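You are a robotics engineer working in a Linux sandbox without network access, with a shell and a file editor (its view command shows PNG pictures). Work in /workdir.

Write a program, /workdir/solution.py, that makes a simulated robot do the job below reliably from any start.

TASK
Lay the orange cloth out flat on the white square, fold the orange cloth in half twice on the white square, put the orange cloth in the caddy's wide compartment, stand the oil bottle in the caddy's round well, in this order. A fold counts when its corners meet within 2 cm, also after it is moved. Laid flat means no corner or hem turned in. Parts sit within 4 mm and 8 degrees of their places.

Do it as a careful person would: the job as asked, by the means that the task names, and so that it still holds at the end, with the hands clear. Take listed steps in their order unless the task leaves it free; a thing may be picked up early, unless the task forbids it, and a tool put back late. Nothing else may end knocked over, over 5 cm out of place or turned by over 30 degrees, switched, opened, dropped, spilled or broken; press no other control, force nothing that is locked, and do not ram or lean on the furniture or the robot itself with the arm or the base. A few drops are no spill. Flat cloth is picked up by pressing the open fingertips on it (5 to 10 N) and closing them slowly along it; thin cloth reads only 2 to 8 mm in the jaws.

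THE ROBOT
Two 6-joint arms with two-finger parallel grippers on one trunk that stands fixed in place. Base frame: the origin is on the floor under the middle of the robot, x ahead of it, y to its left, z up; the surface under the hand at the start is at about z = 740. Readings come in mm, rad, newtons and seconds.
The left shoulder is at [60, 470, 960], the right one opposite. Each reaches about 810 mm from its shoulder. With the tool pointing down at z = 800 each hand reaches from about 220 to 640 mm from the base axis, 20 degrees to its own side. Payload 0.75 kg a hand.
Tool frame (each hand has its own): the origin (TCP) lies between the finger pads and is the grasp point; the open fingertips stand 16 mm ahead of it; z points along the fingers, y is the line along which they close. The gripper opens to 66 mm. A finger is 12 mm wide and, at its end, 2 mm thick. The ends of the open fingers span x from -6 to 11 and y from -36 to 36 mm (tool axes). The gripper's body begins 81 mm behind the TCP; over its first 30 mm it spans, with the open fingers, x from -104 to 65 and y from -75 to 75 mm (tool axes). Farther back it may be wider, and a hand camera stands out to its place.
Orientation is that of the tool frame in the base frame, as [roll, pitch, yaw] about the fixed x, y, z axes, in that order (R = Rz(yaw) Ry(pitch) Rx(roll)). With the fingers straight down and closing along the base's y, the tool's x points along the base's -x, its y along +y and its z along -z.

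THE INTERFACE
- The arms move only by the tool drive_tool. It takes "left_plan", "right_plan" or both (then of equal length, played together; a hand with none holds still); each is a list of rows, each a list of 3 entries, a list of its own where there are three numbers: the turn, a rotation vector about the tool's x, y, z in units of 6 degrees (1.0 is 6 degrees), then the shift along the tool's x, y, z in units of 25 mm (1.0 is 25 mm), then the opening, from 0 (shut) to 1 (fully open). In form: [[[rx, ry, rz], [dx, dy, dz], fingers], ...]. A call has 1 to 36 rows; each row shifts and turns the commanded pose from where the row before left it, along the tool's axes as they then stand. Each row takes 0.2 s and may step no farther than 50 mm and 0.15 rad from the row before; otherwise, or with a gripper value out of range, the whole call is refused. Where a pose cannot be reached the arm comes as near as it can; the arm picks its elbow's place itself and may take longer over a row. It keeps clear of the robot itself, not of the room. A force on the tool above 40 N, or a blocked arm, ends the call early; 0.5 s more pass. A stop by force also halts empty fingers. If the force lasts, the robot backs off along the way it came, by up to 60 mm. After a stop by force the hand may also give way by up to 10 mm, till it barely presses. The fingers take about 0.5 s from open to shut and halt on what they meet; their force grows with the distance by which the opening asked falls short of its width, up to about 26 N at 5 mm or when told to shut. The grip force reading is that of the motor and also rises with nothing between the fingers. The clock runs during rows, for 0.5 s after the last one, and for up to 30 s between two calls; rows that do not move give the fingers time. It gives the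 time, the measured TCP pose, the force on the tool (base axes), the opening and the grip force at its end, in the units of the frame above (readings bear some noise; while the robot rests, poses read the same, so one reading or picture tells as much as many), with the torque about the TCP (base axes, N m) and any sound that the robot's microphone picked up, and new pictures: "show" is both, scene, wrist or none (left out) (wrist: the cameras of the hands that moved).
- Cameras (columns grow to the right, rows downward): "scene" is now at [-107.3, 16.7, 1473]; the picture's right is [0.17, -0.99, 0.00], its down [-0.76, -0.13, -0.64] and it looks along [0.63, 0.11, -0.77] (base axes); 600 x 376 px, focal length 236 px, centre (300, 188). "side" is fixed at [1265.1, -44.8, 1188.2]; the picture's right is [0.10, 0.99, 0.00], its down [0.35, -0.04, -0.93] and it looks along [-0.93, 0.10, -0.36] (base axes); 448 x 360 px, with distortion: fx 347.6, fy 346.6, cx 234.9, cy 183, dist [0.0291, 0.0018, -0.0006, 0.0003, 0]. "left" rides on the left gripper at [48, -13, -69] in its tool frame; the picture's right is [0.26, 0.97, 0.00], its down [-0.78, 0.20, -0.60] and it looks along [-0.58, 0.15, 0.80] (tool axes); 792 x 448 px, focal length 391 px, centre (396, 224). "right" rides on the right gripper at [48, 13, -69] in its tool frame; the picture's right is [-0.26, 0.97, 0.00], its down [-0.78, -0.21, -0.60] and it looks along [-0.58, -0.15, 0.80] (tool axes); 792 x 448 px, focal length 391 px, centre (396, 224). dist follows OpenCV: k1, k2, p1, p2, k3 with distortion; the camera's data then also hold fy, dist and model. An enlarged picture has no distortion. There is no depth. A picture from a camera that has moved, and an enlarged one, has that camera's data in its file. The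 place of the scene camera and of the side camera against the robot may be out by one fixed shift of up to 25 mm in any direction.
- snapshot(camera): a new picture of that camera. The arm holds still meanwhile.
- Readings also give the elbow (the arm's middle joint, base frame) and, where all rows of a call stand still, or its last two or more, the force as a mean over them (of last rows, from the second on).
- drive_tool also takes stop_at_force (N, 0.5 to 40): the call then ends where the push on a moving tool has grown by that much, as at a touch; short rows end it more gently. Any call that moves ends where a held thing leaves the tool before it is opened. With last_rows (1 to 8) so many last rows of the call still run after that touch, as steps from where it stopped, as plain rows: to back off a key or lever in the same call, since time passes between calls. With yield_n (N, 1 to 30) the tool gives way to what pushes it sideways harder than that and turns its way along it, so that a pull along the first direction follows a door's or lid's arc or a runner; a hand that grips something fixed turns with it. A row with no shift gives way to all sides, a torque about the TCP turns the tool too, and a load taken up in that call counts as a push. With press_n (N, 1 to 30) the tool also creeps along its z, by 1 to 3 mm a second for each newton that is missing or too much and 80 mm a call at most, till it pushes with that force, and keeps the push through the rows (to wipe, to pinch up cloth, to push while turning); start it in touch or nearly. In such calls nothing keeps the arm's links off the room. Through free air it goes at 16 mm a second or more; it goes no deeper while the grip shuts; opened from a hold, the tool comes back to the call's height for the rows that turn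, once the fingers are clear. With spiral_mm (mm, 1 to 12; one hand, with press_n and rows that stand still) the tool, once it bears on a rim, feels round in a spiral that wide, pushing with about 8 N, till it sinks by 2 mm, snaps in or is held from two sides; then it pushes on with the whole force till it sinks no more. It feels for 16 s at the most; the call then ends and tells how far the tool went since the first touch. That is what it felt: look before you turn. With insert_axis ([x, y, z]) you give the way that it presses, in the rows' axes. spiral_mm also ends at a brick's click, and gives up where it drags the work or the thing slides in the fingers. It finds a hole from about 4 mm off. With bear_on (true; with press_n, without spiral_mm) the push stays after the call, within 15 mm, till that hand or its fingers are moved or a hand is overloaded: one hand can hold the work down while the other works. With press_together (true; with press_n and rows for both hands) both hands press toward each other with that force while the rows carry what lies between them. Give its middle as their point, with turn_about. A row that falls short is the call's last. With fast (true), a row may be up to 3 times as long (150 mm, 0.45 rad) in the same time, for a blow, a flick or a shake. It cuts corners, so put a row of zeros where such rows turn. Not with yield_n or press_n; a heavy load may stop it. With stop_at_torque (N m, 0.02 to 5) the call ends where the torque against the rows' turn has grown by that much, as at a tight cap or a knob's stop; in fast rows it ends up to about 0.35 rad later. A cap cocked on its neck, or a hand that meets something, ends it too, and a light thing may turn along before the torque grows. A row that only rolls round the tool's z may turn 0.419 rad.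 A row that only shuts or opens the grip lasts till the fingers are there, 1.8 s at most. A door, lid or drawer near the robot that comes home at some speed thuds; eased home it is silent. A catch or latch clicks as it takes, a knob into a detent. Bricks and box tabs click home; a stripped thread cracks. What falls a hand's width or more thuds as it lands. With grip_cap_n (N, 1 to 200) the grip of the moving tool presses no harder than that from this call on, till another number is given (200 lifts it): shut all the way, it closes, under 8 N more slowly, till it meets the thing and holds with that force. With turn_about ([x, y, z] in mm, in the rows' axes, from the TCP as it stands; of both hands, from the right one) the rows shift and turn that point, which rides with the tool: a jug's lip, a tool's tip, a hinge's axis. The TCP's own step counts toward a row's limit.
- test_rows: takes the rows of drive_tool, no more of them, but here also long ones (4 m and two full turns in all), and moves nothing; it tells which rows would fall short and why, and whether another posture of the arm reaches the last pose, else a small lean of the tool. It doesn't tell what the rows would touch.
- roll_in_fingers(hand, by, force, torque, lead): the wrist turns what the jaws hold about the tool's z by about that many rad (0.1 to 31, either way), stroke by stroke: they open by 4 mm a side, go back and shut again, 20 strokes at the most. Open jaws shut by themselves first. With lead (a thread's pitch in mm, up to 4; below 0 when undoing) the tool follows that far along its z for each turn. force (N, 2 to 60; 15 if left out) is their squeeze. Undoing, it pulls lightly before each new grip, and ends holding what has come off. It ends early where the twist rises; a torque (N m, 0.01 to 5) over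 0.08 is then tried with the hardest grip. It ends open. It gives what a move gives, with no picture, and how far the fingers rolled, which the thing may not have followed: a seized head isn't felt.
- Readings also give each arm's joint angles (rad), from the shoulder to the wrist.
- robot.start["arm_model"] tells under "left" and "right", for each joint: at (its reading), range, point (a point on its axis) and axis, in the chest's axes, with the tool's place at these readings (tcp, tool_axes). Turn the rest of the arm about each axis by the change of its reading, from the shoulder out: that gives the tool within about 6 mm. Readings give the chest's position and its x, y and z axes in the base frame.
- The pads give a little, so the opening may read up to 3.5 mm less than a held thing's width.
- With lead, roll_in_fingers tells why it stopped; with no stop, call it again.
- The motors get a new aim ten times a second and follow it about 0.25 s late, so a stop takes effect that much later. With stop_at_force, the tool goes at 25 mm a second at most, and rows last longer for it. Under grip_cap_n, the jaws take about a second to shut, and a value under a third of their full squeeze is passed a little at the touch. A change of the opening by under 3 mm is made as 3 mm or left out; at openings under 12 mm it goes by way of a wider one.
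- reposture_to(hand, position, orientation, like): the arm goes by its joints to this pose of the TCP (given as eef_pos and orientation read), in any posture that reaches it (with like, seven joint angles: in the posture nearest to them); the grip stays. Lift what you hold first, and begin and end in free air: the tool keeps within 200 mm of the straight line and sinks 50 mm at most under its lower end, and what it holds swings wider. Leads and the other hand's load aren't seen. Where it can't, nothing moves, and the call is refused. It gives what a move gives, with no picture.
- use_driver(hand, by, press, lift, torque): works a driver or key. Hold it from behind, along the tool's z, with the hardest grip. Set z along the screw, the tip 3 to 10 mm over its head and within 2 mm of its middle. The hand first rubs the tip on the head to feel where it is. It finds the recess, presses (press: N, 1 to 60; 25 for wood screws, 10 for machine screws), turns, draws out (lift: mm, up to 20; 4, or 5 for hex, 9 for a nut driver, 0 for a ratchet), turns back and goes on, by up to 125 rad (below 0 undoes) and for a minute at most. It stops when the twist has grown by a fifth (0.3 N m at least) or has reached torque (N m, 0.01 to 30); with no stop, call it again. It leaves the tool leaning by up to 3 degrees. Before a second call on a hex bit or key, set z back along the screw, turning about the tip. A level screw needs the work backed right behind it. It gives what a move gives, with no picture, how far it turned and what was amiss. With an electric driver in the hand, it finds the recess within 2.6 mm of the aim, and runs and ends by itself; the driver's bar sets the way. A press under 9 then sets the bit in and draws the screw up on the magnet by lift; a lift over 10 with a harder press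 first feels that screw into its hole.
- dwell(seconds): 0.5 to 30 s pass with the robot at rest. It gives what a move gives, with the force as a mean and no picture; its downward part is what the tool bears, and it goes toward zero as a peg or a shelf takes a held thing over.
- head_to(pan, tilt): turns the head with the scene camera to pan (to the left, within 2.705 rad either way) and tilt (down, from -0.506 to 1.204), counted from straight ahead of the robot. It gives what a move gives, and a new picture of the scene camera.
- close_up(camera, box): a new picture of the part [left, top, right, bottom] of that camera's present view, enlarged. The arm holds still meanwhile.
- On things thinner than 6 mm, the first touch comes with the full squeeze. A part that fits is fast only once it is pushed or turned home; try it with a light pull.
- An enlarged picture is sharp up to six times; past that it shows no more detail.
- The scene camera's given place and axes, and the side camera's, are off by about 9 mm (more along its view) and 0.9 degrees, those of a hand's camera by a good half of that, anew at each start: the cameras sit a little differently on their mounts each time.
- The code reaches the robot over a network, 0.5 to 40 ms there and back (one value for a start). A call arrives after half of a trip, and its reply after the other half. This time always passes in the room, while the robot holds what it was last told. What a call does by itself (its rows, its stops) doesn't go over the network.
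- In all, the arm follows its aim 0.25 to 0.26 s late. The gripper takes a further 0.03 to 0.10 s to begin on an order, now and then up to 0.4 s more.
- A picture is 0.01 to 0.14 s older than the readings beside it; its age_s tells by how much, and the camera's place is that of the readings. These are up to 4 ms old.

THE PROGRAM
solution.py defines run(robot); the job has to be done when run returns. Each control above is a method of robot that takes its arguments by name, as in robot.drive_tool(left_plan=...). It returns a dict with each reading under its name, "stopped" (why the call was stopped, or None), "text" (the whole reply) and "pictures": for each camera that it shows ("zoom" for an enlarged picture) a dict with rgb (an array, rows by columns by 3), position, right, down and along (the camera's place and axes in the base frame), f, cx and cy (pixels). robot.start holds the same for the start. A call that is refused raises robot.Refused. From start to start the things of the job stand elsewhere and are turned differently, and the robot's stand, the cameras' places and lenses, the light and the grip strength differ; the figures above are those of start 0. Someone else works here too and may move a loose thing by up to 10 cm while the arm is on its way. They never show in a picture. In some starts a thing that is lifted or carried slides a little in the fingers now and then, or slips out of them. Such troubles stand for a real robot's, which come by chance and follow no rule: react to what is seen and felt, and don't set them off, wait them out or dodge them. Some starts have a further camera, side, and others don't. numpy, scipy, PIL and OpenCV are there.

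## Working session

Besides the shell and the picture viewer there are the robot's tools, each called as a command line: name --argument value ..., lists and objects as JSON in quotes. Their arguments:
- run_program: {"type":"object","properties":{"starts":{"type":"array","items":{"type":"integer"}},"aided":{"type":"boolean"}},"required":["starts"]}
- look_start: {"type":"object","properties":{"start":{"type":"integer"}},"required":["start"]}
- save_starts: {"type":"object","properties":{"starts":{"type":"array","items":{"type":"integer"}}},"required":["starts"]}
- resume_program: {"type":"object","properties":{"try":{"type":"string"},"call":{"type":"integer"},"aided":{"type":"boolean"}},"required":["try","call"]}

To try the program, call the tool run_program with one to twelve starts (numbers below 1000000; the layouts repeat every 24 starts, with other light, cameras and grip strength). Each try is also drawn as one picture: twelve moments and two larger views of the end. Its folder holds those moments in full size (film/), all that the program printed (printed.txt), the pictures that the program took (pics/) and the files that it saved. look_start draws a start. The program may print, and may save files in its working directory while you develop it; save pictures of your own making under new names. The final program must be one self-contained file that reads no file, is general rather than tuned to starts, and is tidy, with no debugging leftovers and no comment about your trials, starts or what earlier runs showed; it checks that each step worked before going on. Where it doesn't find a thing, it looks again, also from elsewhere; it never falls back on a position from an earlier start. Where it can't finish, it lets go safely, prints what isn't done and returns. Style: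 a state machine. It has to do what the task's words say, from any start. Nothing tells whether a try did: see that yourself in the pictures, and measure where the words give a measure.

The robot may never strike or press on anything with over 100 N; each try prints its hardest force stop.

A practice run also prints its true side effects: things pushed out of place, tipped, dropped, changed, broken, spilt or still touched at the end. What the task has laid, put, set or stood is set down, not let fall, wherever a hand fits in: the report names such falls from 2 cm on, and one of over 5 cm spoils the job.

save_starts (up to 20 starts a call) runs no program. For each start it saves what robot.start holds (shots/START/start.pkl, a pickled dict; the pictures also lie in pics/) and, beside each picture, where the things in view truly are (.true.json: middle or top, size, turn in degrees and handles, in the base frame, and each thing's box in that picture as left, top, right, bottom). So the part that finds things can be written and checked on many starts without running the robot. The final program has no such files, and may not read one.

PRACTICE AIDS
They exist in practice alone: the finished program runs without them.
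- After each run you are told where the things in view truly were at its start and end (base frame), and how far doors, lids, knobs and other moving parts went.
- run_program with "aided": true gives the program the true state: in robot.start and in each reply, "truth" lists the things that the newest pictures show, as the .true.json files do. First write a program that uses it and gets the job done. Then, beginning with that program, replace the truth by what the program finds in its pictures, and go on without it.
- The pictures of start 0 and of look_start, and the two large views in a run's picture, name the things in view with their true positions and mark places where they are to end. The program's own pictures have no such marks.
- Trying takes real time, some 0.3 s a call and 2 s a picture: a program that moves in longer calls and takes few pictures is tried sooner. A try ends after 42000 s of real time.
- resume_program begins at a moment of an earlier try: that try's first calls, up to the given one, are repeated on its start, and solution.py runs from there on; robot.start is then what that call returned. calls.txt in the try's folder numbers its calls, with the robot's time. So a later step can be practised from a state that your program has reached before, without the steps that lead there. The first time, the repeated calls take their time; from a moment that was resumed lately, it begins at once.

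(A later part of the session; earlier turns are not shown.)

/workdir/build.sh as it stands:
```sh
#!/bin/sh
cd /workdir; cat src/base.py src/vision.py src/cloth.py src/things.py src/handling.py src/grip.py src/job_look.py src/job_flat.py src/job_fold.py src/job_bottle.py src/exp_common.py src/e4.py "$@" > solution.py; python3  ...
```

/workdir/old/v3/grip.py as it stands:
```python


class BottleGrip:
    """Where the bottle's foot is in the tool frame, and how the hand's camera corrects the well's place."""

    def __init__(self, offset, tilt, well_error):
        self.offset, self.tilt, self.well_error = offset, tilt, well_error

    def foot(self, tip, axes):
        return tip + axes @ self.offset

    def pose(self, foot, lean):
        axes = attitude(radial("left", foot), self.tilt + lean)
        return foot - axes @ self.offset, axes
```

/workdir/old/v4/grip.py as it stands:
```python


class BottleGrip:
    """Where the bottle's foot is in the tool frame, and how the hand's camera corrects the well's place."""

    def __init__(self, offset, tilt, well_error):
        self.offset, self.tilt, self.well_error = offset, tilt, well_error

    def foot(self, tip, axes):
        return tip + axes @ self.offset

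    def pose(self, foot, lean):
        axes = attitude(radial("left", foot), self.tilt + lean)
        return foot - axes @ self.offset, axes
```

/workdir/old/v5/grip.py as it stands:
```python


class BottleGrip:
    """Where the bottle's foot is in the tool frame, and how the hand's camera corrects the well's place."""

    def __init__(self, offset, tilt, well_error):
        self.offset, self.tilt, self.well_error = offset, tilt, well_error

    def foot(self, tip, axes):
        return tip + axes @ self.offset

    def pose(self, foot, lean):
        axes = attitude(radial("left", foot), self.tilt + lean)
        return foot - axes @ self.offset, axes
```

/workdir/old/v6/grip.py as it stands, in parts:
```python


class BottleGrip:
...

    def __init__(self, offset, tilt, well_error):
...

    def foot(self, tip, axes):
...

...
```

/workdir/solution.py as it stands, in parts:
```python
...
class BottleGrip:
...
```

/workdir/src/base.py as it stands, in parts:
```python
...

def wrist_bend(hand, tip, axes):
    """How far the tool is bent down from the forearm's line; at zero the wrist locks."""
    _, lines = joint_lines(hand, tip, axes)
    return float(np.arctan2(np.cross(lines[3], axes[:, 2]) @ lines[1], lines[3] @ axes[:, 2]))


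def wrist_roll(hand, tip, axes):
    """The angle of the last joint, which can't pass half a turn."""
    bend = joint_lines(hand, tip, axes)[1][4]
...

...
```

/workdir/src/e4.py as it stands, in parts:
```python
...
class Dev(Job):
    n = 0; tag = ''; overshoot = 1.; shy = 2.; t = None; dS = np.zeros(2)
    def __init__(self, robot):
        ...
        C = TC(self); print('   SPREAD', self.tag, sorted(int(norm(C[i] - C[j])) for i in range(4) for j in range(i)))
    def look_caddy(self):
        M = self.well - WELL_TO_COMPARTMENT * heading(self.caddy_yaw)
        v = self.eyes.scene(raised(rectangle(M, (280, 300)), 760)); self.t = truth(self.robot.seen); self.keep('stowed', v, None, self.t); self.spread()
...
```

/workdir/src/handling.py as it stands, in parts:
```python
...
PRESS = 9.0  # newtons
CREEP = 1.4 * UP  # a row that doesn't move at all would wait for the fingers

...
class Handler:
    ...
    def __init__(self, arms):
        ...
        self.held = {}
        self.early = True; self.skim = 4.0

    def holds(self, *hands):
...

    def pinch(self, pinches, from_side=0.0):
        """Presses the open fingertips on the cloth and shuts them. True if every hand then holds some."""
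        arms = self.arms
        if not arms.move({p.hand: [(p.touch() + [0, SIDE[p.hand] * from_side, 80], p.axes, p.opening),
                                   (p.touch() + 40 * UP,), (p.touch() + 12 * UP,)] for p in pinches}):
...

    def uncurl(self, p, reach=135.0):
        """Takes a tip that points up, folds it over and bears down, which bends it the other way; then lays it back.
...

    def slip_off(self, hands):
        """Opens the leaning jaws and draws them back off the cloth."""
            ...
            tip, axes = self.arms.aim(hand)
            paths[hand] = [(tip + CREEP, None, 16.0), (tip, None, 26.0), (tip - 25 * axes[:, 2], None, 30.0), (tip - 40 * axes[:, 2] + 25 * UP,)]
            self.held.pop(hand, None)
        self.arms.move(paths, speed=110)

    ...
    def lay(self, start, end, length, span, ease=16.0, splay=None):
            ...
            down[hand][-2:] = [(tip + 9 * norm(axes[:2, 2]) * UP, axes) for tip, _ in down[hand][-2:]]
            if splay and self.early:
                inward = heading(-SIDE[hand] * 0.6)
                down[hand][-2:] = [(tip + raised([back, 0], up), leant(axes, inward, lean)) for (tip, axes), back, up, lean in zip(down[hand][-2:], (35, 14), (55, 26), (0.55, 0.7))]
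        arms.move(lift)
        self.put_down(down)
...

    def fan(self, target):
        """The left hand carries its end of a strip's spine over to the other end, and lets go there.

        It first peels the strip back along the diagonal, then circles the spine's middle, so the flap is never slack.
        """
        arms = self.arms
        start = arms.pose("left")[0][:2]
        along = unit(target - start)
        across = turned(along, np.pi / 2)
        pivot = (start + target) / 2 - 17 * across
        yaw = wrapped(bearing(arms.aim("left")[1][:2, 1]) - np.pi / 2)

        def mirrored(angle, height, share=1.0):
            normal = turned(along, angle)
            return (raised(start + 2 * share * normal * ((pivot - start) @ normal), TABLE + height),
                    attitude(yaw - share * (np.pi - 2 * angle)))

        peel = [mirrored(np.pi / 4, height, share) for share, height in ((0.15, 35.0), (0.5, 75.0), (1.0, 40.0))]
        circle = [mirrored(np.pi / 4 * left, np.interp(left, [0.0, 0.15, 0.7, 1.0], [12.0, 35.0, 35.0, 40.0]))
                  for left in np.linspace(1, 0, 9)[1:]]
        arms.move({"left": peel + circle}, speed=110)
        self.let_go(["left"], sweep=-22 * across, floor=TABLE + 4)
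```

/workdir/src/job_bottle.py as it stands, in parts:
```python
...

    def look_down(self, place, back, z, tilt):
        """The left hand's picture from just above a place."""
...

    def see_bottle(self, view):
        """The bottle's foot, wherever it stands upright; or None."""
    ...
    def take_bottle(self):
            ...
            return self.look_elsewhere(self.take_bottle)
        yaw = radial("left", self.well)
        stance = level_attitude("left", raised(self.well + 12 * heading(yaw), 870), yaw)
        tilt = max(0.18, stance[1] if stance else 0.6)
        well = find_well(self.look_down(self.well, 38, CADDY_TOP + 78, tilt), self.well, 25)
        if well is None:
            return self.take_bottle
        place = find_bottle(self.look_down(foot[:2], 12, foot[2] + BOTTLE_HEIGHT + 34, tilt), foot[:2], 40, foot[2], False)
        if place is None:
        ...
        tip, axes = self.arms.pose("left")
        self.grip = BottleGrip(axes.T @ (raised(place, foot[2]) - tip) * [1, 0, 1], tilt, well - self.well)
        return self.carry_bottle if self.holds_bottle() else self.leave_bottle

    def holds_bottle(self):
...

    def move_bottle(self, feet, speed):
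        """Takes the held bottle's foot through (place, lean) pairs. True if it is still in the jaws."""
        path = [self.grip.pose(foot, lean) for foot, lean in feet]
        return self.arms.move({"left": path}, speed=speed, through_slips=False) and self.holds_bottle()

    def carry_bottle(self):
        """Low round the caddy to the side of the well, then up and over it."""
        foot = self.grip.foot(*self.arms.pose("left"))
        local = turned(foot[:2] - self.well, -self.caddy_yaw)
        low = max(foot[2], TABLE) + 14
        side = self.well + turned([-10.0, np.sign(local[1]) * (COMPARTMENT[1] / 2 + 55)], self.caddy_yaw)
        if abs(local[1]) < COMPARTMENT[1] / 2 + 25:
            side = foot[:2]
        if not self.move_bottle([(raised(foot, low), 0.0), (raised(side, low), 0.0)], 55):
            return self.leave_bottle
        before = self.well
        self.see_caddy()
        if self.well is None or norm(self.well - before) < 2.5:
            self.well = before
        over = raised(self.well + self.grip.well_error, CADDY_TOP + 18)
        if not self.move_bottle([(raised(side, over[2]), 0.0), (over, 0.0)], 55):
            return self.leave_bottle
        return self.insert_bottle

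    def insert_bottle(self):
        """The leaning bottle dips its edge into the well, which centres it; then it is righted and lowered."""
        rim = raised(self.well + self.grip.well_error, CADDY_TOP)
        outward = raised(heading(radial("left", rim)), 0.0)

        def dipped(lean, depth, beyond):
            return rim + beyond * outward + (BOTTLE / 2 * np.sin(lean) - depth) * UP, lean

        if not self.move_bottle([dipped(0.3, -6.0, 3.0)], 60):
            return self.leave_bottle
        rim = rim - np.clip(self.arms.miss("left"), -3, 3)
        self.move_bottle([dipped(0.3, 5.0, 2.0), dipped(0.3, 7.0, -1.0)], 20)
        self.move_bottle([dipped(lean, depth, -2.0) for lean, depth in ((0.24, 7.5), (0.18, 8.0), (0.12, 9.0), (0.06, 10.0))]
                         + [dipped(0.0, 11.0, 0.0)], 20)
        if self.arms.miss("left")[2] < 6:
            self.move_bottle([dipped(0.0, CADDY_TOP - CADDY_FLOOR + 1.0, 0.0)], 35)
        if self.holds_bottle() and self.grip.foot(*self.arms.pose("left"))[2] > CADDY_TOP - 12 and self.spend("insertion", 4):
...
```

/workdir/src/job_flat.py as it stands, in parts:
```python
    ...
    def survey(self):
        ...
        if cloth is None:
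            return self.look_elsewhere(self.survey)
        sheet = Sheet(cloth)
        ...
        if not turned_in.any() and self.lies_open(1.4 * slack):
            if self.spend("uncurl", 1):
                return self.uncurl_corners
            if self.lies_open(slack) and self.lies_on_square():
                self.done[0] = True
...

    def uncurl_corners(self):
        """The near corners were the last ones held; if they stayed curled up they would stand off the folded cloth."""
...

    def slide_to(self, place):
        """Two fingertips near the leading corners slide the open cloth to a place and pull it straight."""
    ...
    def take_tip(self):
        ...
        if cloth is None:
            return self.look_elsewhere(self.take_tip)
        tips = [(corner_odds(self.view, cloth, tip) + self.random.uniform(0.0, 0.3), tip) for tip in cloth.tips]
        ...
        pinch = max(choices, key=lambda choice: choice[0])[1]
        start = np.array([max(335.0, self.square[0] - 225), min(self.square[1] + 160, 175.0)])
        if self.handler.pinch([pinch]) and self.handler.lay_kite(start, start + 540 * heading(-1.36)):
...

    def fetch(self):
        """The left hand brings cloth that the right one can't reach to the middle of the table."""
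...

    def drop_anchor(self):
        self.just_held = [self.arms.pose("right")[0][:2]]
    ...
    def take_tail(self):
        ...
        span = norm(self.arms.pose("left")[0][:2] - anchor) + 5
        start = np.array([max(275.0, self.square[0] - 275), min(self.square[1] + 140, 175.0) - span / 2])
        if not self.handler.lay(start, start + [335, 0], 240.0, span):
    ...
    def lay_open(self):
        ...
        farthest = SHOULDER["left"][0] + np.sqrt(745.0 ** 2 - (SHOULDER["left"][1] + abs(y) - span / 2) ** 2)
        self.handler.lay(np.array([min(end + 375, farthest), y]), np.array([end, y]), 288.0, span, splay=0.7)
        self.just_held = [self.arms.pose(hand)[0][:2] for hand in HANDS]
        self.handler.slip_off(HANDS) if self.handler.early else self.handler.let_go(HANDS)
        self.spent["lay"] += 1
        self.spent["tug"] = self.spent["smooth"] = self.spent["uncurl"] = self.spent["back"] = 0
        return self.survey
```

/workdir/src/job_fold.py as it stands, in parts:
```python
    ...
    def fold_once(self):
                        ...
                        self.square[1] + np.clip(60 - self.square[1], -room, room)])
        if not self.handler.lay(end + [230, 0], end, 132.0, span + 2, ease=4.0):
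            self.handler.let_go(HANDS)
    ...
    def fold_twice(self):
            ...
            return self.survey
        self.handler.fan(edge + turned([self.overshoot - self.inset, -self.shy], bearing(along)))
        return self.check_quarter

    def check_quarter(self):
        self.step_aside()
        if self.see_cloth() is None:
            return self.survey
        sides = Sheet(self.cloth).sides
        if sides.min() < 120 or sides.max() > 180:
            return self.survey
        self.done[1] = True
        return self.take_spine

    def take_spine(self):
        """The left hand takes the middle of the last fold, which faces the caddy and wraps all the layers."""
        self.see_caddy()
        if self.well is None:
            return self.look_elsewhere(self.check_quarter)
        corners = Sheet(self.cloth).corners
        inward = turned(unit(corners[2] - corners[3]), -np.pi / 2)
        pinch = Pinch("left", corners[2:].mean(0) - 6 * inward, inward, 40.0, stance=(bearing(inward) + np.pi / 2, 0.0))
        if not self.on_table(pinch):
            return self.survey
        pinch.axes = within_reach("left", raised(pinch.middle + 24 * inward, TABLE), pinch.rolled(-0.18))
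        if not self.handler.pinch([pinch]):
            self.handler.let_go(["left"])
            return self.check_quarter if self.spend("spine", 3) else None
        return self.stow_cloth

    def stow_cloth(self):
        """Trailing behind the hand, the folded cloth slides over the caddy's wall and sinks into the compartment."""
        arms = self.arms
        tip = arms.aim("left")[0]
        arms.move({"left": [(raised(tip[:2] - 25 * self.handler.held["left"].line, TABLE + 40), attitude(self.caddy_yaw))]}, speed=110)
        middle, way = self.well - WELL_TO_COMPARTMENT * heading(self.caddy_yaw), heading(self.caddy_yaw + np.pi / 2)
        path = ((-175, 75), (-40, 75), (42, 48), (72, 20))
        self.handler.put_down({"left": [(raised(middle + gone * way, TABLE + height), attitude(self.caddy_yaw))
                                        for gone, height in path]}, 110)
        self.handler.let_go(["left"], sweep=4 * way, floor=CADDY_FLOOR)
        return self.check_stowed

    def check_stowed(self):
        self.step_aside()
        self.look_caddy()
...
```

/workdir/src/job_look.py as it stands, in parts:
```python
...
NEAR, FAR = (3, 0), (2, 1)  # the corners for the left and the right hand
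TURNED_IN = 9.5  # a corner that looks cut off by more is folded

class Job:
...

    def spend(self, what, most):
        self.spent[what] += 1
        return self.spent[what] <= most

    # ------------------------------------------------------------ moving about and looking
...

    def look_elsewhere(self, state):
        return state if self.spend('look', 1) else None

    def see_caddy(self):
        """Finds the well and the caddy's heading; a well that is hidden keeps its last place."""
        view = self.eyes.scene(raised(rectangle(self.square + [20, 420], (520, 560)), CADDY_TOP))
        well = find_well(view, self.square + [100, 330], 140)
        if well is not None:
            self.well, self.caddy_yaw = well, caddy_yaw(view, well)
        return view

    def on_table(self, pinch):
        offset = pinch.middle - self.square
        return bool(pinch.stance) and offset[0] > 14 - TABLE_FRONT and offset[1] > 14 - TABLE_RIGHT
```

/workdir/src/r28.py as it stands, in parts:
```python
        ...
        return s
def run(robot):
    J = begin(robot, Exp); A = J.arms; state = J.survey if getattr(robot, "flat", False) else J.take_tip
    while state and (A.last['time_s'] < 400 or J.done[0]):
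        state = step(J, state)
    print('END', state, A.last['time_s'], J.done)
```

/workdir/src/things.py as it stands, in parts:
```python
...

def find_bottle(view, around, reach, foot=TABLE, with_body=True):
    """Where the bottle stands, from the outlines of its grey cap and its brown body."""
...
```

View /workdir/pics/m.png

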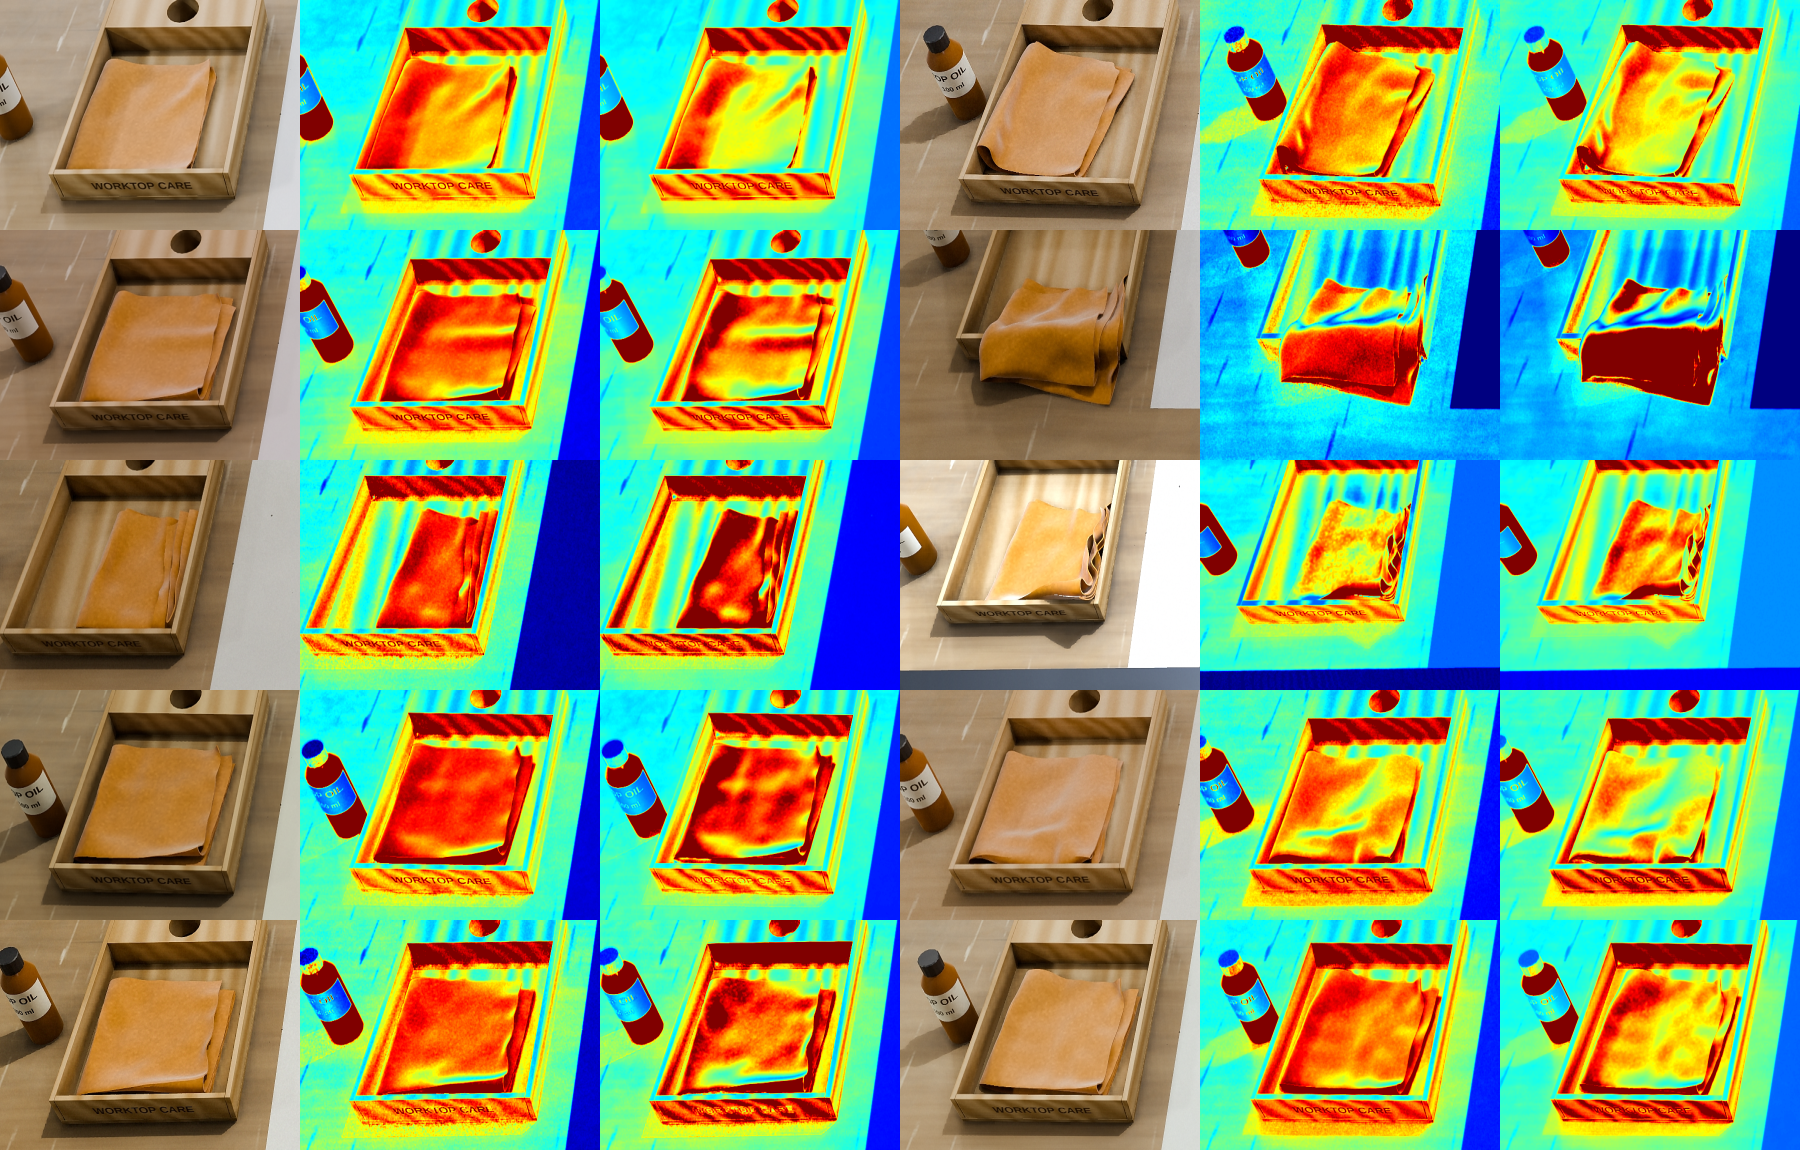

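```bash
cd /workdir && mkdir -p old/v6b && cp src/*.py old/v6b/ && python3 - <<'E'
import re
def sub(f, a, b, n=1):
    s = open(f).read(); assert s.count(a) >= 1, (f, a); open(f, 'w').write(s.replace(a, b) if n == 0 else s.replace(a, b, n))
def cut(f, a, b, new=''):
    s = open(f).read(); i = s.index(a); j = s.index(b, i) if b else len(s); open(f, 'w').write(s[:i] + new + s[j:])

# base
cut('src/base.py', 'def wrist_bend', 'def wrist_roll', '''def wrist_bend(hand, tip, axes):
    """How far the tool is bent from the forearm's line, below zero if upward; at zero the wrist locks."""
    _, lines = joint_lines(hand, tip, axes)
    normal = np.cross(lines[3], axes[:, 2])
    return float(np.sign(normal @ lines[1]) * np.arctan2(norm(normal), lines[3] @ axes[:, 2]))


''')
# handling
H = 'src/handling.py'
sub(H, '''        self.early = True; self.skim = 4.0\n''', '')
cut(H, '    def uncurl(', '    def slip_off')
sub(H, 'if splay and self.early:', 'if splay:')
cut(H, '                inward = heading(-SIDE[hand] * 0.6)', '        arms.move(lift)', '''                down[hand][-2:] = [(tip + raised([back, 0], up), leant(axes, heading(-SIDE[hand] * 0.6), lean))
                                   for (tip, axes), back, up, lean in zip(down[hand][-2:], (35, 14), (55, 26), (0.55, 0.7))]
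''')
sub(H, '''            paths[hand] = [(tip + CREEP, None, 16.0), (tip, None, 26.0), (tip - 25 * axes[:, 2], None, 30.0), (tip - 40 * axes[:, 2] + 25 * UP,)]
''', '''            paths[hand] = [(tip + CREEP, None, 16.0), (tip, None, 26.0), (tip - 25 * axes[:, 2], None, 30.0),
                           (tip - 40 * axes[:, 2] + 25 * UP,)]
''')
sub(H, 'def pinch(self, pinches, from_side=0.0):', 'def pinch(self, pinches):')
sub(H, 'p.touch() + [0, SIDE[p.hand] * from_side, 80]', 'p.touch() + 80 * UP')
cut(H, '    def fan(', None, '''    def fan(self, target):
        """The left hand carries its end of a strip's spine over to the other end, and lets go there.

        It first peels the strip back along the diagonal, then circles the spine's middle, so the flap is never slack.
        At last the fingers lean toward the flap, so that its two layers lie as they will once they are free.
        """
        arms = self.arms
        start = arms.pose("left")[0][:2]
        along = unit(target - start)
        across = turned(along, np.pi / 2)
        pivot = (start + target) / 2 - 17 * across
        yaw = wrapped(bearing(arms.aim("left")[1][:2, 1]) - np.pi / 2)

        def mirrored(angle, height, share=1.0, lean=0.0):
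            normal = turned(along, angle)
            tip = raised(start + 2 * share * normal * ((pivot - start) @ normal), TABLE + height)
            for part in np.linspace(1, 0, 11):
                axes = leant(attitude(yaw - share * (np.pi - 2 * angle)), turned(across, 2 * angle), part * lean)
                if -within_reach("left", tip, axes)[2, 2] > np.cos(0.87):
                    break
            return tip, axes

        peel = [mirrored(np.pi / 4, height, share) for share, height in ((0.15, 35.0), (0.5, 75.0), (1.0, 40.0))]
        circle = [mirrored(np.pi / 4 * left, np.interp(left, [0.0, 0.15, 0.7, 1.0], [15.0, 35.0, 35.0, 40.0]),
                           lean=np.interp(left, [0.5, 1.0], [0.7, 0.0])) for left in np.linspace(1, 0, 9)[1:]]
        arms.move({"left": peel + circle}, speed=110)
        self.slip_off(["left"])

    def scoop(self, place, inward, depth, opening=34.0):
        """The left hand leans till its lower finger slides under a fold, and shuts on all its layers. True if it holds them."""
        arms = self.arms
        axes = leant(attitude(bearing(inward) + np.pi / 2), inward, SCOOP_LEAN)
        axes = within_reach("left", raised(place, TABLE + 12), axes)
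        to_middle = axes[:, 1] * np.sign(axes[2, 1]) * opening / 2

        def tip(gone, height):
            return raised(place + gone * inward, TABLE + 1.6 + height) + to_middle

        if not arms.move({"left": [(tip(-30, 110), axes, opening), (tip(-30, 70),), (tip(-22, 25),), (tip(-18, 10),)]}):
            return False
        level = (self.press_on({"left": tip(-16, 0)})["left"][0] - tip(-16, 0))[2]
        arms.move({"left": [(tip(-16, level + 0.5),), (tip(depth, level),)]}, speed=45)
        arms.play({"left": [(tip(depth, level) + CREEP * (row % 2), axes, width, 0.0)
                            for row, width in enumerate((opening - 7, opening - 14, 13.0, 0.0, 0.0), 1)]})
        self.held["left"] = None
        return self.holds("left") and arms.width("left") > 3.3
''')
sub(H, "CREEP = 1.4 * UP", "SCOOP_LEAN = 0.75\nCREEP = 1.4 * UP")

# things
T = 'src/things.py'
cut(T, 'def find_bottle', None, '''def covered_floor(view, well, yaw):
    """The middles of those ninths of the compartment's central part that are redder than the caddy's wood."""
    logs = np.log(cv2.GaussianBlur(view.rgb, (0, 0), 0.8) + 6)
    red = logs[..., 0] - logs[..., 1]

    def redness(offset, size, z):
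        return np.median(red[view.region(raised(rectangle(well + turned(offset, yaw), size, yaw), z))])

    wood = redness([0.0, -60.0], (36.0, 60.0), CADDY_TOP)
    offsets = [(ahead - WELL_TO_COMPARTMENT, left) for ahead in (-36.0, 0.0, 36.0) for left in (-36.0, 0.0, 36.0)]
    return [well + turned(offset, yaw) for offset in offsets if redness(offset, 36.0, CADDY_FLOOR + 5) > wood + 0.06]


def greyness(view):
    rgb = cv2.GaussianBlur(view.rgb, (0, 0), 0.8)
    colour = rgb[..., 0] - rgb[..., 2]
    return np.interp(colour / max(np.percentile(colour, 75), 10.0), [0.15, 0.6], [1.0, 0.0])


def cap_edge(away, foot):
    """The outline of the bottle's cap for a camera that looks along the heading away."""
    return lambda d: np.vstack([arc(CAP / 2 + d, foot + BOTTLE_HEIGHT, away, np.pi),
                                arc(CAP / 2 + d, foot + BOTTLE_HEIGHT - CAP_HEIGHT, away + np.pi, np.pi)])


def find_bottle(view, around, reach, foot=TABLE, with_body=True):
    """Where the bottle stands, from the outlines of its grey cap and its brown body."""
    grey, brown = greyness(view), np.interp(warmth(cv2.GaussianBlur(view.rgb, (0, 0), 0.8)), [0.35, 0.6], [0.0, 1.0])
    away = bearing(around - view.position[:2])

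    def body(d):
        return np.vstack([arc(BOTTLE / 2 + d, foot + height, away, np.pi, 2) for height in (4, 10, 16, 22, 28, 80)])

    def score(places, gap):
        fit = edge_contrast(view, grey, cap_edge(away, foot), places, gap).mean(1)
        if with_body:
            fit = np.sqrt(np.maximum(fit, 0) * np.maximum(edge_contrast(view, brown, body, places, gap).mean(1), 0))
        return fit

    place, peak = best_place(score, around, reach)
    return place if peak > 0.45 else None


def bottle_slide(view, foot):
    """How far the cap is below where it would be with the bottle's foot in this place; or None."""
    grey, away = greyness(view), bearing(foot[:2] - view.position[:2])
    slides = np.arange(-8.0, 30.0)
    fits = ndimage.uniform_filter1d([edge_contrast(view, grey, cap_edge(away, foot[2] - slide), foot, 2.5).mean()
                                     for slide in slides], 3)
    return float(slides[np.argmax(fits)]) if fits.max() > 0.45 else None
''')

# job_look
L = 'src/job_look.py'
sub(L, 'TURNED_IN = 9.5', 'TIME_LIMIT = 1500.0  # seconds\nTURNED_IN = 9.5')
sub(L, '''    def spend(self, what, most):
        self.spent[what] += 1
        return self.spent[what] <= most
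''', '''    def run(self):
        state = self.find_square
        while state and (self.arms.last["time_s"] < TIME_LIMIT or self.done[1]):
            try:
                state = state()
            except self.robot.Refused:
                state = self.start_over if self.spend("refusal", 3) else None
        try:
            self.free_hands()
            self.step_aside()
            self.park(["right"])
        except self.robot.Refused:
            print("Not done: take the hands clear")
        for step, done in zip(self.STEPS, self.done):
            if not done:
                print("Not done:", step)

    def spend(self, what, most):
        """Counts an attempt; False once there have been too many."""
        self.spent[what] += 1
        return self.spent[what] <= most

    def free_hands(self):
        if self.grip:
            self.leave_bottle()
        if self.handler.held:
            self.handler.let_go(list(self.handler.held))

    def start_over(self):
        for hand in HANDS:
            self.arms.take_over(hand)
        self.free_hands()
        return self.find_square if self.square is None else self.take_bottle if self.done[2] else self.survey
''')
cut(L, '    def look_elsewhere', '    def see_caddy', '''    def look_down(self, hand, place, back, z, tilt):
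        """A hand's picture from above a place."""
        yaw = radial(hand, place)
        spot, tip = place - back * heading(yaw), self.arms.aim(hand)[0]
        height = max(z, TABLE + BOTTLE_HEIGHT + 45)
        self.arms.move({hand: [(raised(tip, max(tip[2], height)),),
                               (raised(spot, height), attitude(yaw, tilt), FULL_OPEN), (raised(spot, z),)]})
        self.arms.rest([hand], show="wrist")
        return self.eyes.wrist(hand)

    def caddy_views(self):
        """Pictures of the caddy and the bottle: the scene camera's, and as long as more are wanted, the left hand's."""
        self.step_aside()
        yield self.see_caddy()
        for offset in ((20, 420), (100, 300), (-60, 560)):
            view = self.look_down("left", self.square + offset, 0.0, TABLE + 300, 0.55)
            self.note_caddy(view)
            yield view
        self.step_aside()

''')
cut(L, '    def see_caddy', '    def on_table', '''    def see_caddy(self):
        view = self.eyes.scene(raised(rectangle(self.square + [20, 420], (520, 560)), CADDY_TOP))
        self.note_caddy(view)
        return view

    def note_caddy(self, view):
        """Finds the well and the caddy's heading; a well that is hidden keeps its last place."""
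        well = find_well(view, self.square + [100, 330], 140)
        if well is not None:
            self.well, self.caddy_yaw = well, caddy_yaw(view, well)

    def find_caddy(self):
        return any(self.well is not None for _ in self.caddy_views())

''')

# job_flat
F = 'src/job_flat.py'
sub(F, 'return self.look_elsewhere(self.survey)', 'return self.search_cloth')
sub(F, 'return self.look_elsewhere(self.take_tip)', 'return self.search_cloth')
sub(F, '''            if self.spend("uncurl", 1):
                return self.uncurl_corners
''', '')
cut(F, '    def uncurl_corners', '    def slide_to')
sub(F, 'self.spent["uncurl"] = ', '')
sub(F, 'self.handler.slip_off(HANDS) if self.handler.early else self.handler.let_go(HANDS)', '''if laid:
            self.handler.slip_off(HANDS)
        else:
            self.handler.let_go(HANDS)''')
sub(F, '        self.handler.lay(np.array([min(end + 375', '        laid = self.handler.lay(np.array([min(end + 375')
sub(F, 'min(self.square[1] + 160, 175.0)', 'min(self.square[1] + 240, 175.0)')
sub(F, 'min(self.square[1] + 140, 175.0)', 'min(self.square[1] + 185, 175.0)')
cut(F, '    def fetch(', '    def drop_anchor', '''    def search_cloth(self):
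        """Cloth that the scene camera doesn't show on the table is looked for in the caddy, and with the hands' cameras."""
        if not self.spend("search", 4):
            return None
        self.park()
        if self.see_cloth():
            return self.survey
        spots = covered_floor(self.see_caddy(), self.well, self.caddy_yaw) if self.find_caddy() else []
        if spots:
            return self.bring(Pinch("left", np.mean(spots, 0) - [0, 20], [0, 1], 40.0), 190.0)
        for hand, offset in (("left", (0, 100)), ("right", (-100, -250)), ("right", (100, -350))):
            self.cloth = orange_outline(self.look_down(hand, self.square + offset, 0.0, TABLE + 300, 0.55), self.square)
            self.park([hand])
            if self.cloth:
                return self.fetch
        return None

    def fetch(self):
        """Cloth with no tip in the right hand's reach is taken anywhere by its edge, with either hand."""
        cloth = self.cloth
        pinches = [Pinch(hand, point, cloth.middle - point, 40.0) for point in cloth.points[::10] for hand in HANDS]
        pinches = [pinch for pinch in pinches if self.on_table(pinch)]
        if not pinches or not self.spend("fetch", 4):
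            return None
        return self.bring(min(pinches, key=lambda pinch: pinch.tilt + pinch.askew + abs(pinch.middle[1]) / 500), 40.0)

    def bring(self, pinch, height):
        """Takes the cloth by this pinch to where both hands reach it."""
        if pinch.stance and self.handler.pinch([pinch]):
            self.arms.move({pinch.hand: [(raised(pinch.middle, TABLE + height),), (np.array([400.0, -60.0, TABLE + height]),)]})
        self.handler.let_go([pinch.hand])
        return self.take_tip

''')

# job_fold
D = 'src/job_fold.py'
sub(D, 'end + [230, 0]', 'end + [200, 0]')
sub(D, '[self.overshoot - self.inset, -self.shy]', '[7.0 - self.inset, -2.0]')
cut(D, '    def check_quarter', None, '''    def check_quarter(self):
        self.step_aside()
        if self.see_cloth() is None:
            return self.survey
        sides = Sheet(self.cloth).sides
        if sides.min() < 130 or sides.max() > 185:
            return self.survey
        self.done[1] = True
        return self.take_spine

    def take_spine(self):
        """The left hand takes the middle of the last fold, which faces the caddy and wraps all the layers."""
        if not self.find_caddy() or not self.spend("spine", 8):
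            return None
        corners = Sheet(self.cloth).corners
        if not self.handler.scoop(corners[2:].mean(0), turned(unit(corners[2] - corners[3]), -np.pi / 2), 8.0):
            self.handler.slip_off(["left"])
            return self.check_quarter
        return self.stow_cloth

    def stow_cloth(self):
        """Trailing behind the hand, the folded cloth slides over the caddy's wall and sinks into the compartment.

        The hand rights itself on the way, since a leaning gripper would reach as far as the bottle.
        """
        arms = self.arms
        tip, axes = arms.aim("left")
        arms.move({"left": [(raised(tip[:2] - 22 * unit(axes[:2, 2]), TABLE + 38),)]}, speed=110)
        middle, way = self.well - WELL_TO_COMPARTMENT * heading(self.caddy_yaw), heading(self.caddy_yaw + np.pi / 2)
        path = ((-175, 75, SCOOP_LEAN), (-40, 75, 0.6), (20, 62, 0.3), (62, 34, 0.08))
        self.handler.put_down({"left": [(raised(middle + gone * way, TABLE + height), leant(attitude(self.caddy_yaw), -way, lean))
                                        for gone, height, lean in path]}, 110)
        self.handler.let_go(["left"], floor=CADDY_FLOOR + 6)
        return self.check_stowed

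    def check_stowed(self):
        """A quarter that covers the middle of the compartment's floor lies within its walls."""
        self.step_aside()
        if self.see_cloth():
            return self.check_quarter
        if len(covered_floor(self.see_caddy(), self.well, self.caddy_yaw)) < 6:
            return self.survey
        self.done[2] = True
        return self.take_bottle
''')

# job_bottle
B = 'src/job_bottle.py'
cut(B, '    def look_down', '    def see_bottle')
cut(B, '    def see_bottle', '        yaw = radial("left", self.well)', '''    def see_bottle(self):
        """The bottle's foot, wherever it stands upright; or None."""
        for view in self.caddy_views():
            for floor, around, reach in ((TABLE, self.square + [40, 480], 220), (CADDY_TOP, self.well, 110)):
                place = find_bottle(view, around, reach, floor)
                if place is not None:
                    return raised(place, floor)
        return None

    def take_bottle(self):
        foot = self.see_bottle() if self.spend("bottle", 8) else None
        if foot is None:
            return None
''')
sub(B, 'self.look_down(self.well', 'self.look_down("left", self.well')
sub(B, 'self.look_down(foot[:2], 12, foot[2] + BOTTLE_HEIGHT + 34, tilt), foot[:2], 40, foot[2], False)', 'view, foot[:2], 40, foot[2], False)')
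sub(B, '        place = find_bottle(view, foot[:2], 40', '        view = self.look_down("left", foot[:2], 12, foot[2] + BOTTLE_HEIGHT + 34, tilt)\n        place = find_bottle(view, foot[:2], 40')
sub(B, '''        self.grip = BottleGrip(axes.T @ (raised(place, foot[2]) - tip) * [1, 0, 1], tilt, well - self.well)
''', '''        self.grip = BottleGrip(axes.T @ (raised(place, foot[2]) - tip) * [1, 0, 1], tilt, well - self.well)
        self.spent["insertion"] = 0
''')
cut(B, '    def move_bottle', None, '''    def move_bottle(self, feet, speed):
        """Takes the held bottle's foot through (place, lean) pairs. True if it is still in the jaws."""
        path = [self.grip.pose(foot, lean) for foot, lean in feet]
        return self.arms.move({"left": path}, speed=speed, through_slips=False) and self.holds_bottle()

    def watch_grip(self):
        """Allows for a bottle that the hand's camera shows to have slid down in the jaws."""
        self.arms.rest(["left"], show="wrist")
        tip, axes = self.arms.pose("left")
        slide = bottle_slide(self.eyes.wrist("left"), self.grip.foot(tip, axes))
        if slide is not None and slide > 4:
            self.grip.offset = self.grip.offset - axes.T @ (slide * UP)

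    def beside_caddy(self, foot):
        """The place on the table from which the way to the well is shortest."""
        local = turned(foot[:2] - self.well, -self.caddy_yaw)
        return self.well + turned([-10.0, (1 if local[1] > -60 else -1) * (COMPARTMENT[1] / 2 + 55)], self.caddy_yaw)

    def carry_bottle(self):
        """Low round the caddy to the side of the well, then up and over it."""
        foot = self.grip.foot(*self.arms.pose("left"))
        low, side = max(foot[2], TABLE) + 14, self.beside_caddy(foot)
        if abs(turned(foot[:2] - self.well, -self.caddy_yaw)[1]) < COMPARTMENT[1] / 2 + 25:
            side = foot[:2]
        if not self.move_bottle([(raised(foot, low), 0.0), (raised(side, low), 0.0)], 55):
            return self.leave_bottle
        before = self.well
        self.see_caddy()
        if norm(self.well - before) < 2.5:
            self.well = before
        over = raised(self.well + self.grip.well_error, CADDY_TOP + 18)
        for place in (raised(side, over[2]), over):
            if not self.move_bottle([(place, 0.0)], 55):
                return self.leave_bottle
            self.watch_grip()
        return self.insert_bottle

    def insert_bottle(self):
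        """The leaning bottle dips its edge into the well, which centres it; then it is righted and lowered."""
        rim = raised(self.well + self.grip.well_error, CADDY_TOP)
        outward = raised(heading(radial("left", rim)), 0.0)

        def dipped(lean, depth, beyond):
            return rim + beyond * outward + (BOTTLE / 2 * np.sin(lean) - depth) * UP, lean

        if not self.move_bottle([dipped(0.3, -6.0, 3.0)], 60):
            return self.leave_bottle
        rim = rim - np.clip(self.arms.miss("left"), -3, 3)
        self.move_bottle([dipped(0.3, 5.0, 2.0), dipped(0.3, 7.0, -1.0)], 20)
        self.move_bottle([dipped(lean, depth, -2.0) for lean, depth in ((0.24, 7.5), (0.18, 8.0), (0.12, 9.0), (0.06, 10.0))]
                         + [dipped(0.0, 11.0, 0.0)], 20)
        if self.arms.miss("left")[2] < 6:
            self.move_bottle([dipped(0.0, CADDY_TOP - CADDY_FLOOR + 1.0, 0.0)], 35)
        if not self.holds_bottle() or self.grip.foot(*self.arms.pose("left"))[2] < CADDY_TOP - 12:
            return self.leave_bottle
        self.move_bottle([dipped(0.0, -18.0, 0.0)], 60)
        self.watch_grip()
        if self.spend("insertion", 2):
            self.grip.well_error = self.grip.well_error + turned([2.5, 0.0], 2.4 * self.spent["insertion"])
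            return self.insert_bottle
        side = self.beside_caddy(rim)
        self.move_bottle([dipped(0.0, -25.0, 0.0), (raised(side, CADDY_TOP + 25), 0.0)], 55)
        return self.leave_bottle

    def leave_bottle(self):
        """Sets down what is still held where it is, opens the hand and lifts it clear."""
        arms = self.arms
        if arms.width("left") > 15 and self.grip.foot(*arms.pose("left"))[2] > CADDY_FLOOR + 4:
            arms.move({"left": [(raised(arms.aim("left")[0], TABLE + 56),)]}, speed=25, stop_at_force=12)
        tip, axes = arms.pose("left")
        arms.move({"left": [(tip, axes), (None, None, 48.0), (None, None, FULL_OPEN), (None,)]})
        self.grip = None
        arms.move({"left": [(tip - 45 * axes[:, 2],), (raised(tip - 45 * axes[:, 2], tip[2] + 110),)]}, speed=120)
        return self.check_bottle

    def check_bottle(self):
        """The cap has to stand over the well, at the height of a bottle on the well's floor."""
        self.step_aside()
        view = self.eyes.scene(raised(rectangle(self.well + [50, 0], (330, 300)), CADDY_TOP))
        self.done[3] = find_bottle(view, self.well, 12, CADDY_FLOOR, False) is not None
        return None if self.done[3] else self.take_bottle
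''')
open('src/main.py', 'w').write('''

def run(robot):
    Job(robot).run()
''')
E
cat > final.sh <<'E'
#!/bin/sh
cd /workdir; cat src/base.py src/vision.py src/cloth.py src/things.py src/handling.py src/grip.py src/job_look.py src/job_flat.py src/job_fold.py src/job_bottle.py src/main.py > solution.py; python3 -m py_compile solution.py
E
chmod +x final.sh
python3 - <<'E'
s=open('/workdir/src/e4.py').read()
s=s.replace("n = 0; tag = ''; overshoot = 1.; shy = 2.; t = None","n = 0; tag = ''; t = None")
s=s.replace("    def look_caddy(self):\n","""    def see_caddy(self):
        v = super().see_caddy(); self.keep('caddy_' + self.tag, v, None, truth(self.robot.seen))
        if self.well is not None: print('   well', self.well - self.square, 'yaw %.2f' % self.caddy_yaw, 'covered', len(covered_floor(v, self.well, self.caddy_yaw)))
        return v
    def watch_grip(self):
        o = self.grip.offset; super().watch_grip(); v = self.eyes.wrist('left'); foot = self.grip.foot(*self.arms.pose('left')); b = truth(self.arms.last, 'oil bottle')
        print('   GRIP foot', foot, 'changed', self.grip.offset - o, 'slide', bottle_slide(v, foot), b and {k: b[k] for k in b if k in ('top', 'middle', 'centre')}); self.keep('grip', v, None, None)
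    def check_stowed(self):
        s = super().check_stowed(); self.look_caddy(); return s
    def look_caddy(self):
""")
open('/workdir/src/e4.py','w').write(s)
E
cat sur/mock.py | head -60; ./build.sh src/r28.py && timeout 500 python3 sur/mock.py 1 flat | tail -30
```

```text
# local mock of the robot interface (my own stand-in physics), for smoke tests only
import sys, os; sys.path.insert(0,'/workdir/sur')
from rec import *
Z=np.array([0,0,740.])
class Refused(Exception): pass
class Mock:
    Refused=Refused
    def __init__(m,seed,S=None,flat=False):
        rng=m.rng=np.random.default_rng(seed); m.S=np.array(S or [(450,60),(500,10),(500,110),(400,10),(600,10),(500,-90),(550,60)][seed%7],float)
        s=m.s=Sim(tc=.01,n=14,young=3e3,visc=1.5,mu=.8,mut=.8)
        if not flat: heap(s,rng)
        to=m.S if flat else np.array([m.S[0]-40,m.S[1]-370]); s.d.qpos.reshape(-1,3)[:,:2]+=(to-s.P[:,:2].mean(0))/1000; mujoco.mj_forward(s.m,s.d)
        m.t=0; m.idle=0; m.cmd={h:(np.array([300+rng.uniform(0,30),SIDE[h]*200,1050.]),attitude()) for h in HANDS}; m.w={h:66. for h in HANDS}; m.held={h:False for h in HANDS}; m.open={h:[] for h in HANDS}
        m.pan,m.tilt=0,.85; m.start=m.reply({'scene':m.scene()}); m.calls=0
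    def scene(m,box=(0,0,600,376)):
        t=m.tilt; l,tp,r,b=box; k=min(600/(r-l),376/(b-tp)); W,H=int((r-l)*k),int((b-tp)*k)
        return m.render(np.array([-107,0,1473.]),np.array([0,-1,0.]),np.array([-np.sin(t),0,-np.cos(t)]),np.array([np.cos(t),0,-np.sin(t)]),236*k,(300-l)*k,(188-tp)*k,W,H)
    def wrist(m,h):
        p,R=m.cmd[h]; g=SIDE[h]; B=np.array([[.26*g,.97,0],[-.78,.2*g,-.6],[-.58,.15*g,.8]]); u,_,v=np.linalg.svd(B); B=u@v@R.T
        return m.render(p+R@[48,-13*g,-69],*B,391,396,224,792,448)
    def render(m,pos,right,down,along,f,cx,cy,W,H):
        B=np.array([right,down,along]); im=np.full((H,W,3),120,np.uint8)
        def poly(P,c,n=1):
            P=np.concatenate([np.linspace(a,b,n,endpoint=False) for a,b in zip(P,np.roll(P,-1,0))]) if n>1 else P
            Q=(P-pos)@B.T; Q=Q[Q[:,2]>15]
            if len(Q)>2: cv2.fillConvexPoly(im,cv2.convexHull(((Q[:,:2]/Q[:,2:]*f+[cx-.5,cy-.5])*8).astype(np.int32)),c,cv2.LINE_AA,3)
        poly(raised(rectangle(m.S+[30,60],(760,1300)),740),(160,135,110),30); poly(raised(rectangle(m.S,380),740),(195,195,195),30)
        P=m.s.P+Z; T=P[m.s.tri]; n=np.cross(T[:,1]-T[:,0],T[:,2]-T[:,0]); n=np.abs(n[:,2])/np.linalg.norm(n,axis=1)
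        for k in np.argsort(-np.linalg.norm(T.mean(1)-pos,axis=1)): poly(T[k],(np.array([175,115,50])*(.75+.25*n[k])).tolist())
        poly(raised(rectangle(np.array([50,0.]),(244,1200)),833),(60,60,70),30)
        return dict(rgb=im,position=pos,right=right,down=down,along=along,f=f,cx=cx,cy=cy)
    def reply(m,pics=None,text=''):
        r=dict(time_s=m.t,stopped=None,text=text,pictures=pics or {})
        for h in HANDS:
            p,R=m.cmd[h]; p=p+max(0,740.5+9*norm(R[:2,2])-(p+16*R[:,2])[2])*UP
            r.update({h+'_eef_pos':p.tolist(),h+'_orientation':Rotation.from_matrix(R).as_euler('xyz').tolist(),h+'_contact_force':[0,0,0],h+'_grip_width':max(m.w[h],2.*m.held[h]),h+'_grip_force':0,h+'_joint angles':[0]*7})
        r['truth']=[dict(name='orange cloth',own_corners=(m.s.corners()+Z).round().tolist(),lies_open=round(outline(m.s).area/9e4,2) if pics else 0,top_z=round(m.s.P[:,2].max()+740)),dict(name='white square',top=[*m.S,740])]
        return r
    def tip(m,h): p,R=m.cmd[h]; t=p+16*R[:,2]-Z; t[2]=max(t[2],1); return t
    def step(m,T):
        m.t+=T; g={h[0]:(m.tip(h)+m.off[h],) for h in HANDS if m.held[h]}; m.idle=0 if g else m.idle+T
        if m.idle<1: m.s.go(T,**g)
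    off={}
    def drive_tool(m,left_plan=None,right_plan=None,show=None,fast=False,**o):
        plans={h:p for h,p in (('left',left_plan),('right',right_plan)) if p is not None}; n={len(p) for p in plans.values()}; text=''; m.calls+=1
        assert len(n)==1 and 1<=min(n)<=36
        for k in range(min(n)):
            for h,p in plans.items():
                r,d,f=p[k]; r=np.radians(6)*np.array(r); d=25*np.array(d); assert 0<=f<=1 and norm(r)<=.15*(1+2*fast) and norm(d)<=50*(1+2*fast)
                P,R=m.cmd[h]; P,R=P+R@d,R@spin(r); tip=P+16*R[:,2]
                if extension(h,tip,R)>596: text='out of reach'; print('MOCK out of reach',h,tip.round()); break
                if abs(wrist_bend(h,tip,R))<.12: print('MOCK singular',h,tip.round())
                m.cmd[h]=(P,R); w=f*66
                if w>12: m.open[h]=(m.open[h]+[(m.tip(h),w)] if w<m.w[h] else [(m.tip(h),w)])[-5:]
                if w<8 and m.w[h]>=8:
                    c,ww=m.open[h][0] if m.open[h] else (m.tip(h),20); q=(m.s.P-raised(c,m.tip(h)[2]))@R; cost=np.maximum(np.abs(q[:,0])/13,np.abs(q[:,1])/(ww/2+5))+(q[:,2]>14)*9+(q[:,2]<-60)*9
                    idx=np.flatnonzero(cost<max(1,min(cost.min()+.01,1.4)))
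                    if len(idx):
                        m.s.grab(h[0],idx); m.held[h]=True; m.off[h]=2*UP; E=m.s.e0+'lr'.index(h[0])*m.s.n**2+idx; m.s.m.eq_data[E,3:6]*=.5
                if w>=8 and m.held[h]: m.s.drop(h[0]); m.held[h]=False
done 1 402.99999999998886 176
```

```bash
cd /workdir && ./build.sh src/r28.py
```

```text
(no output)
```

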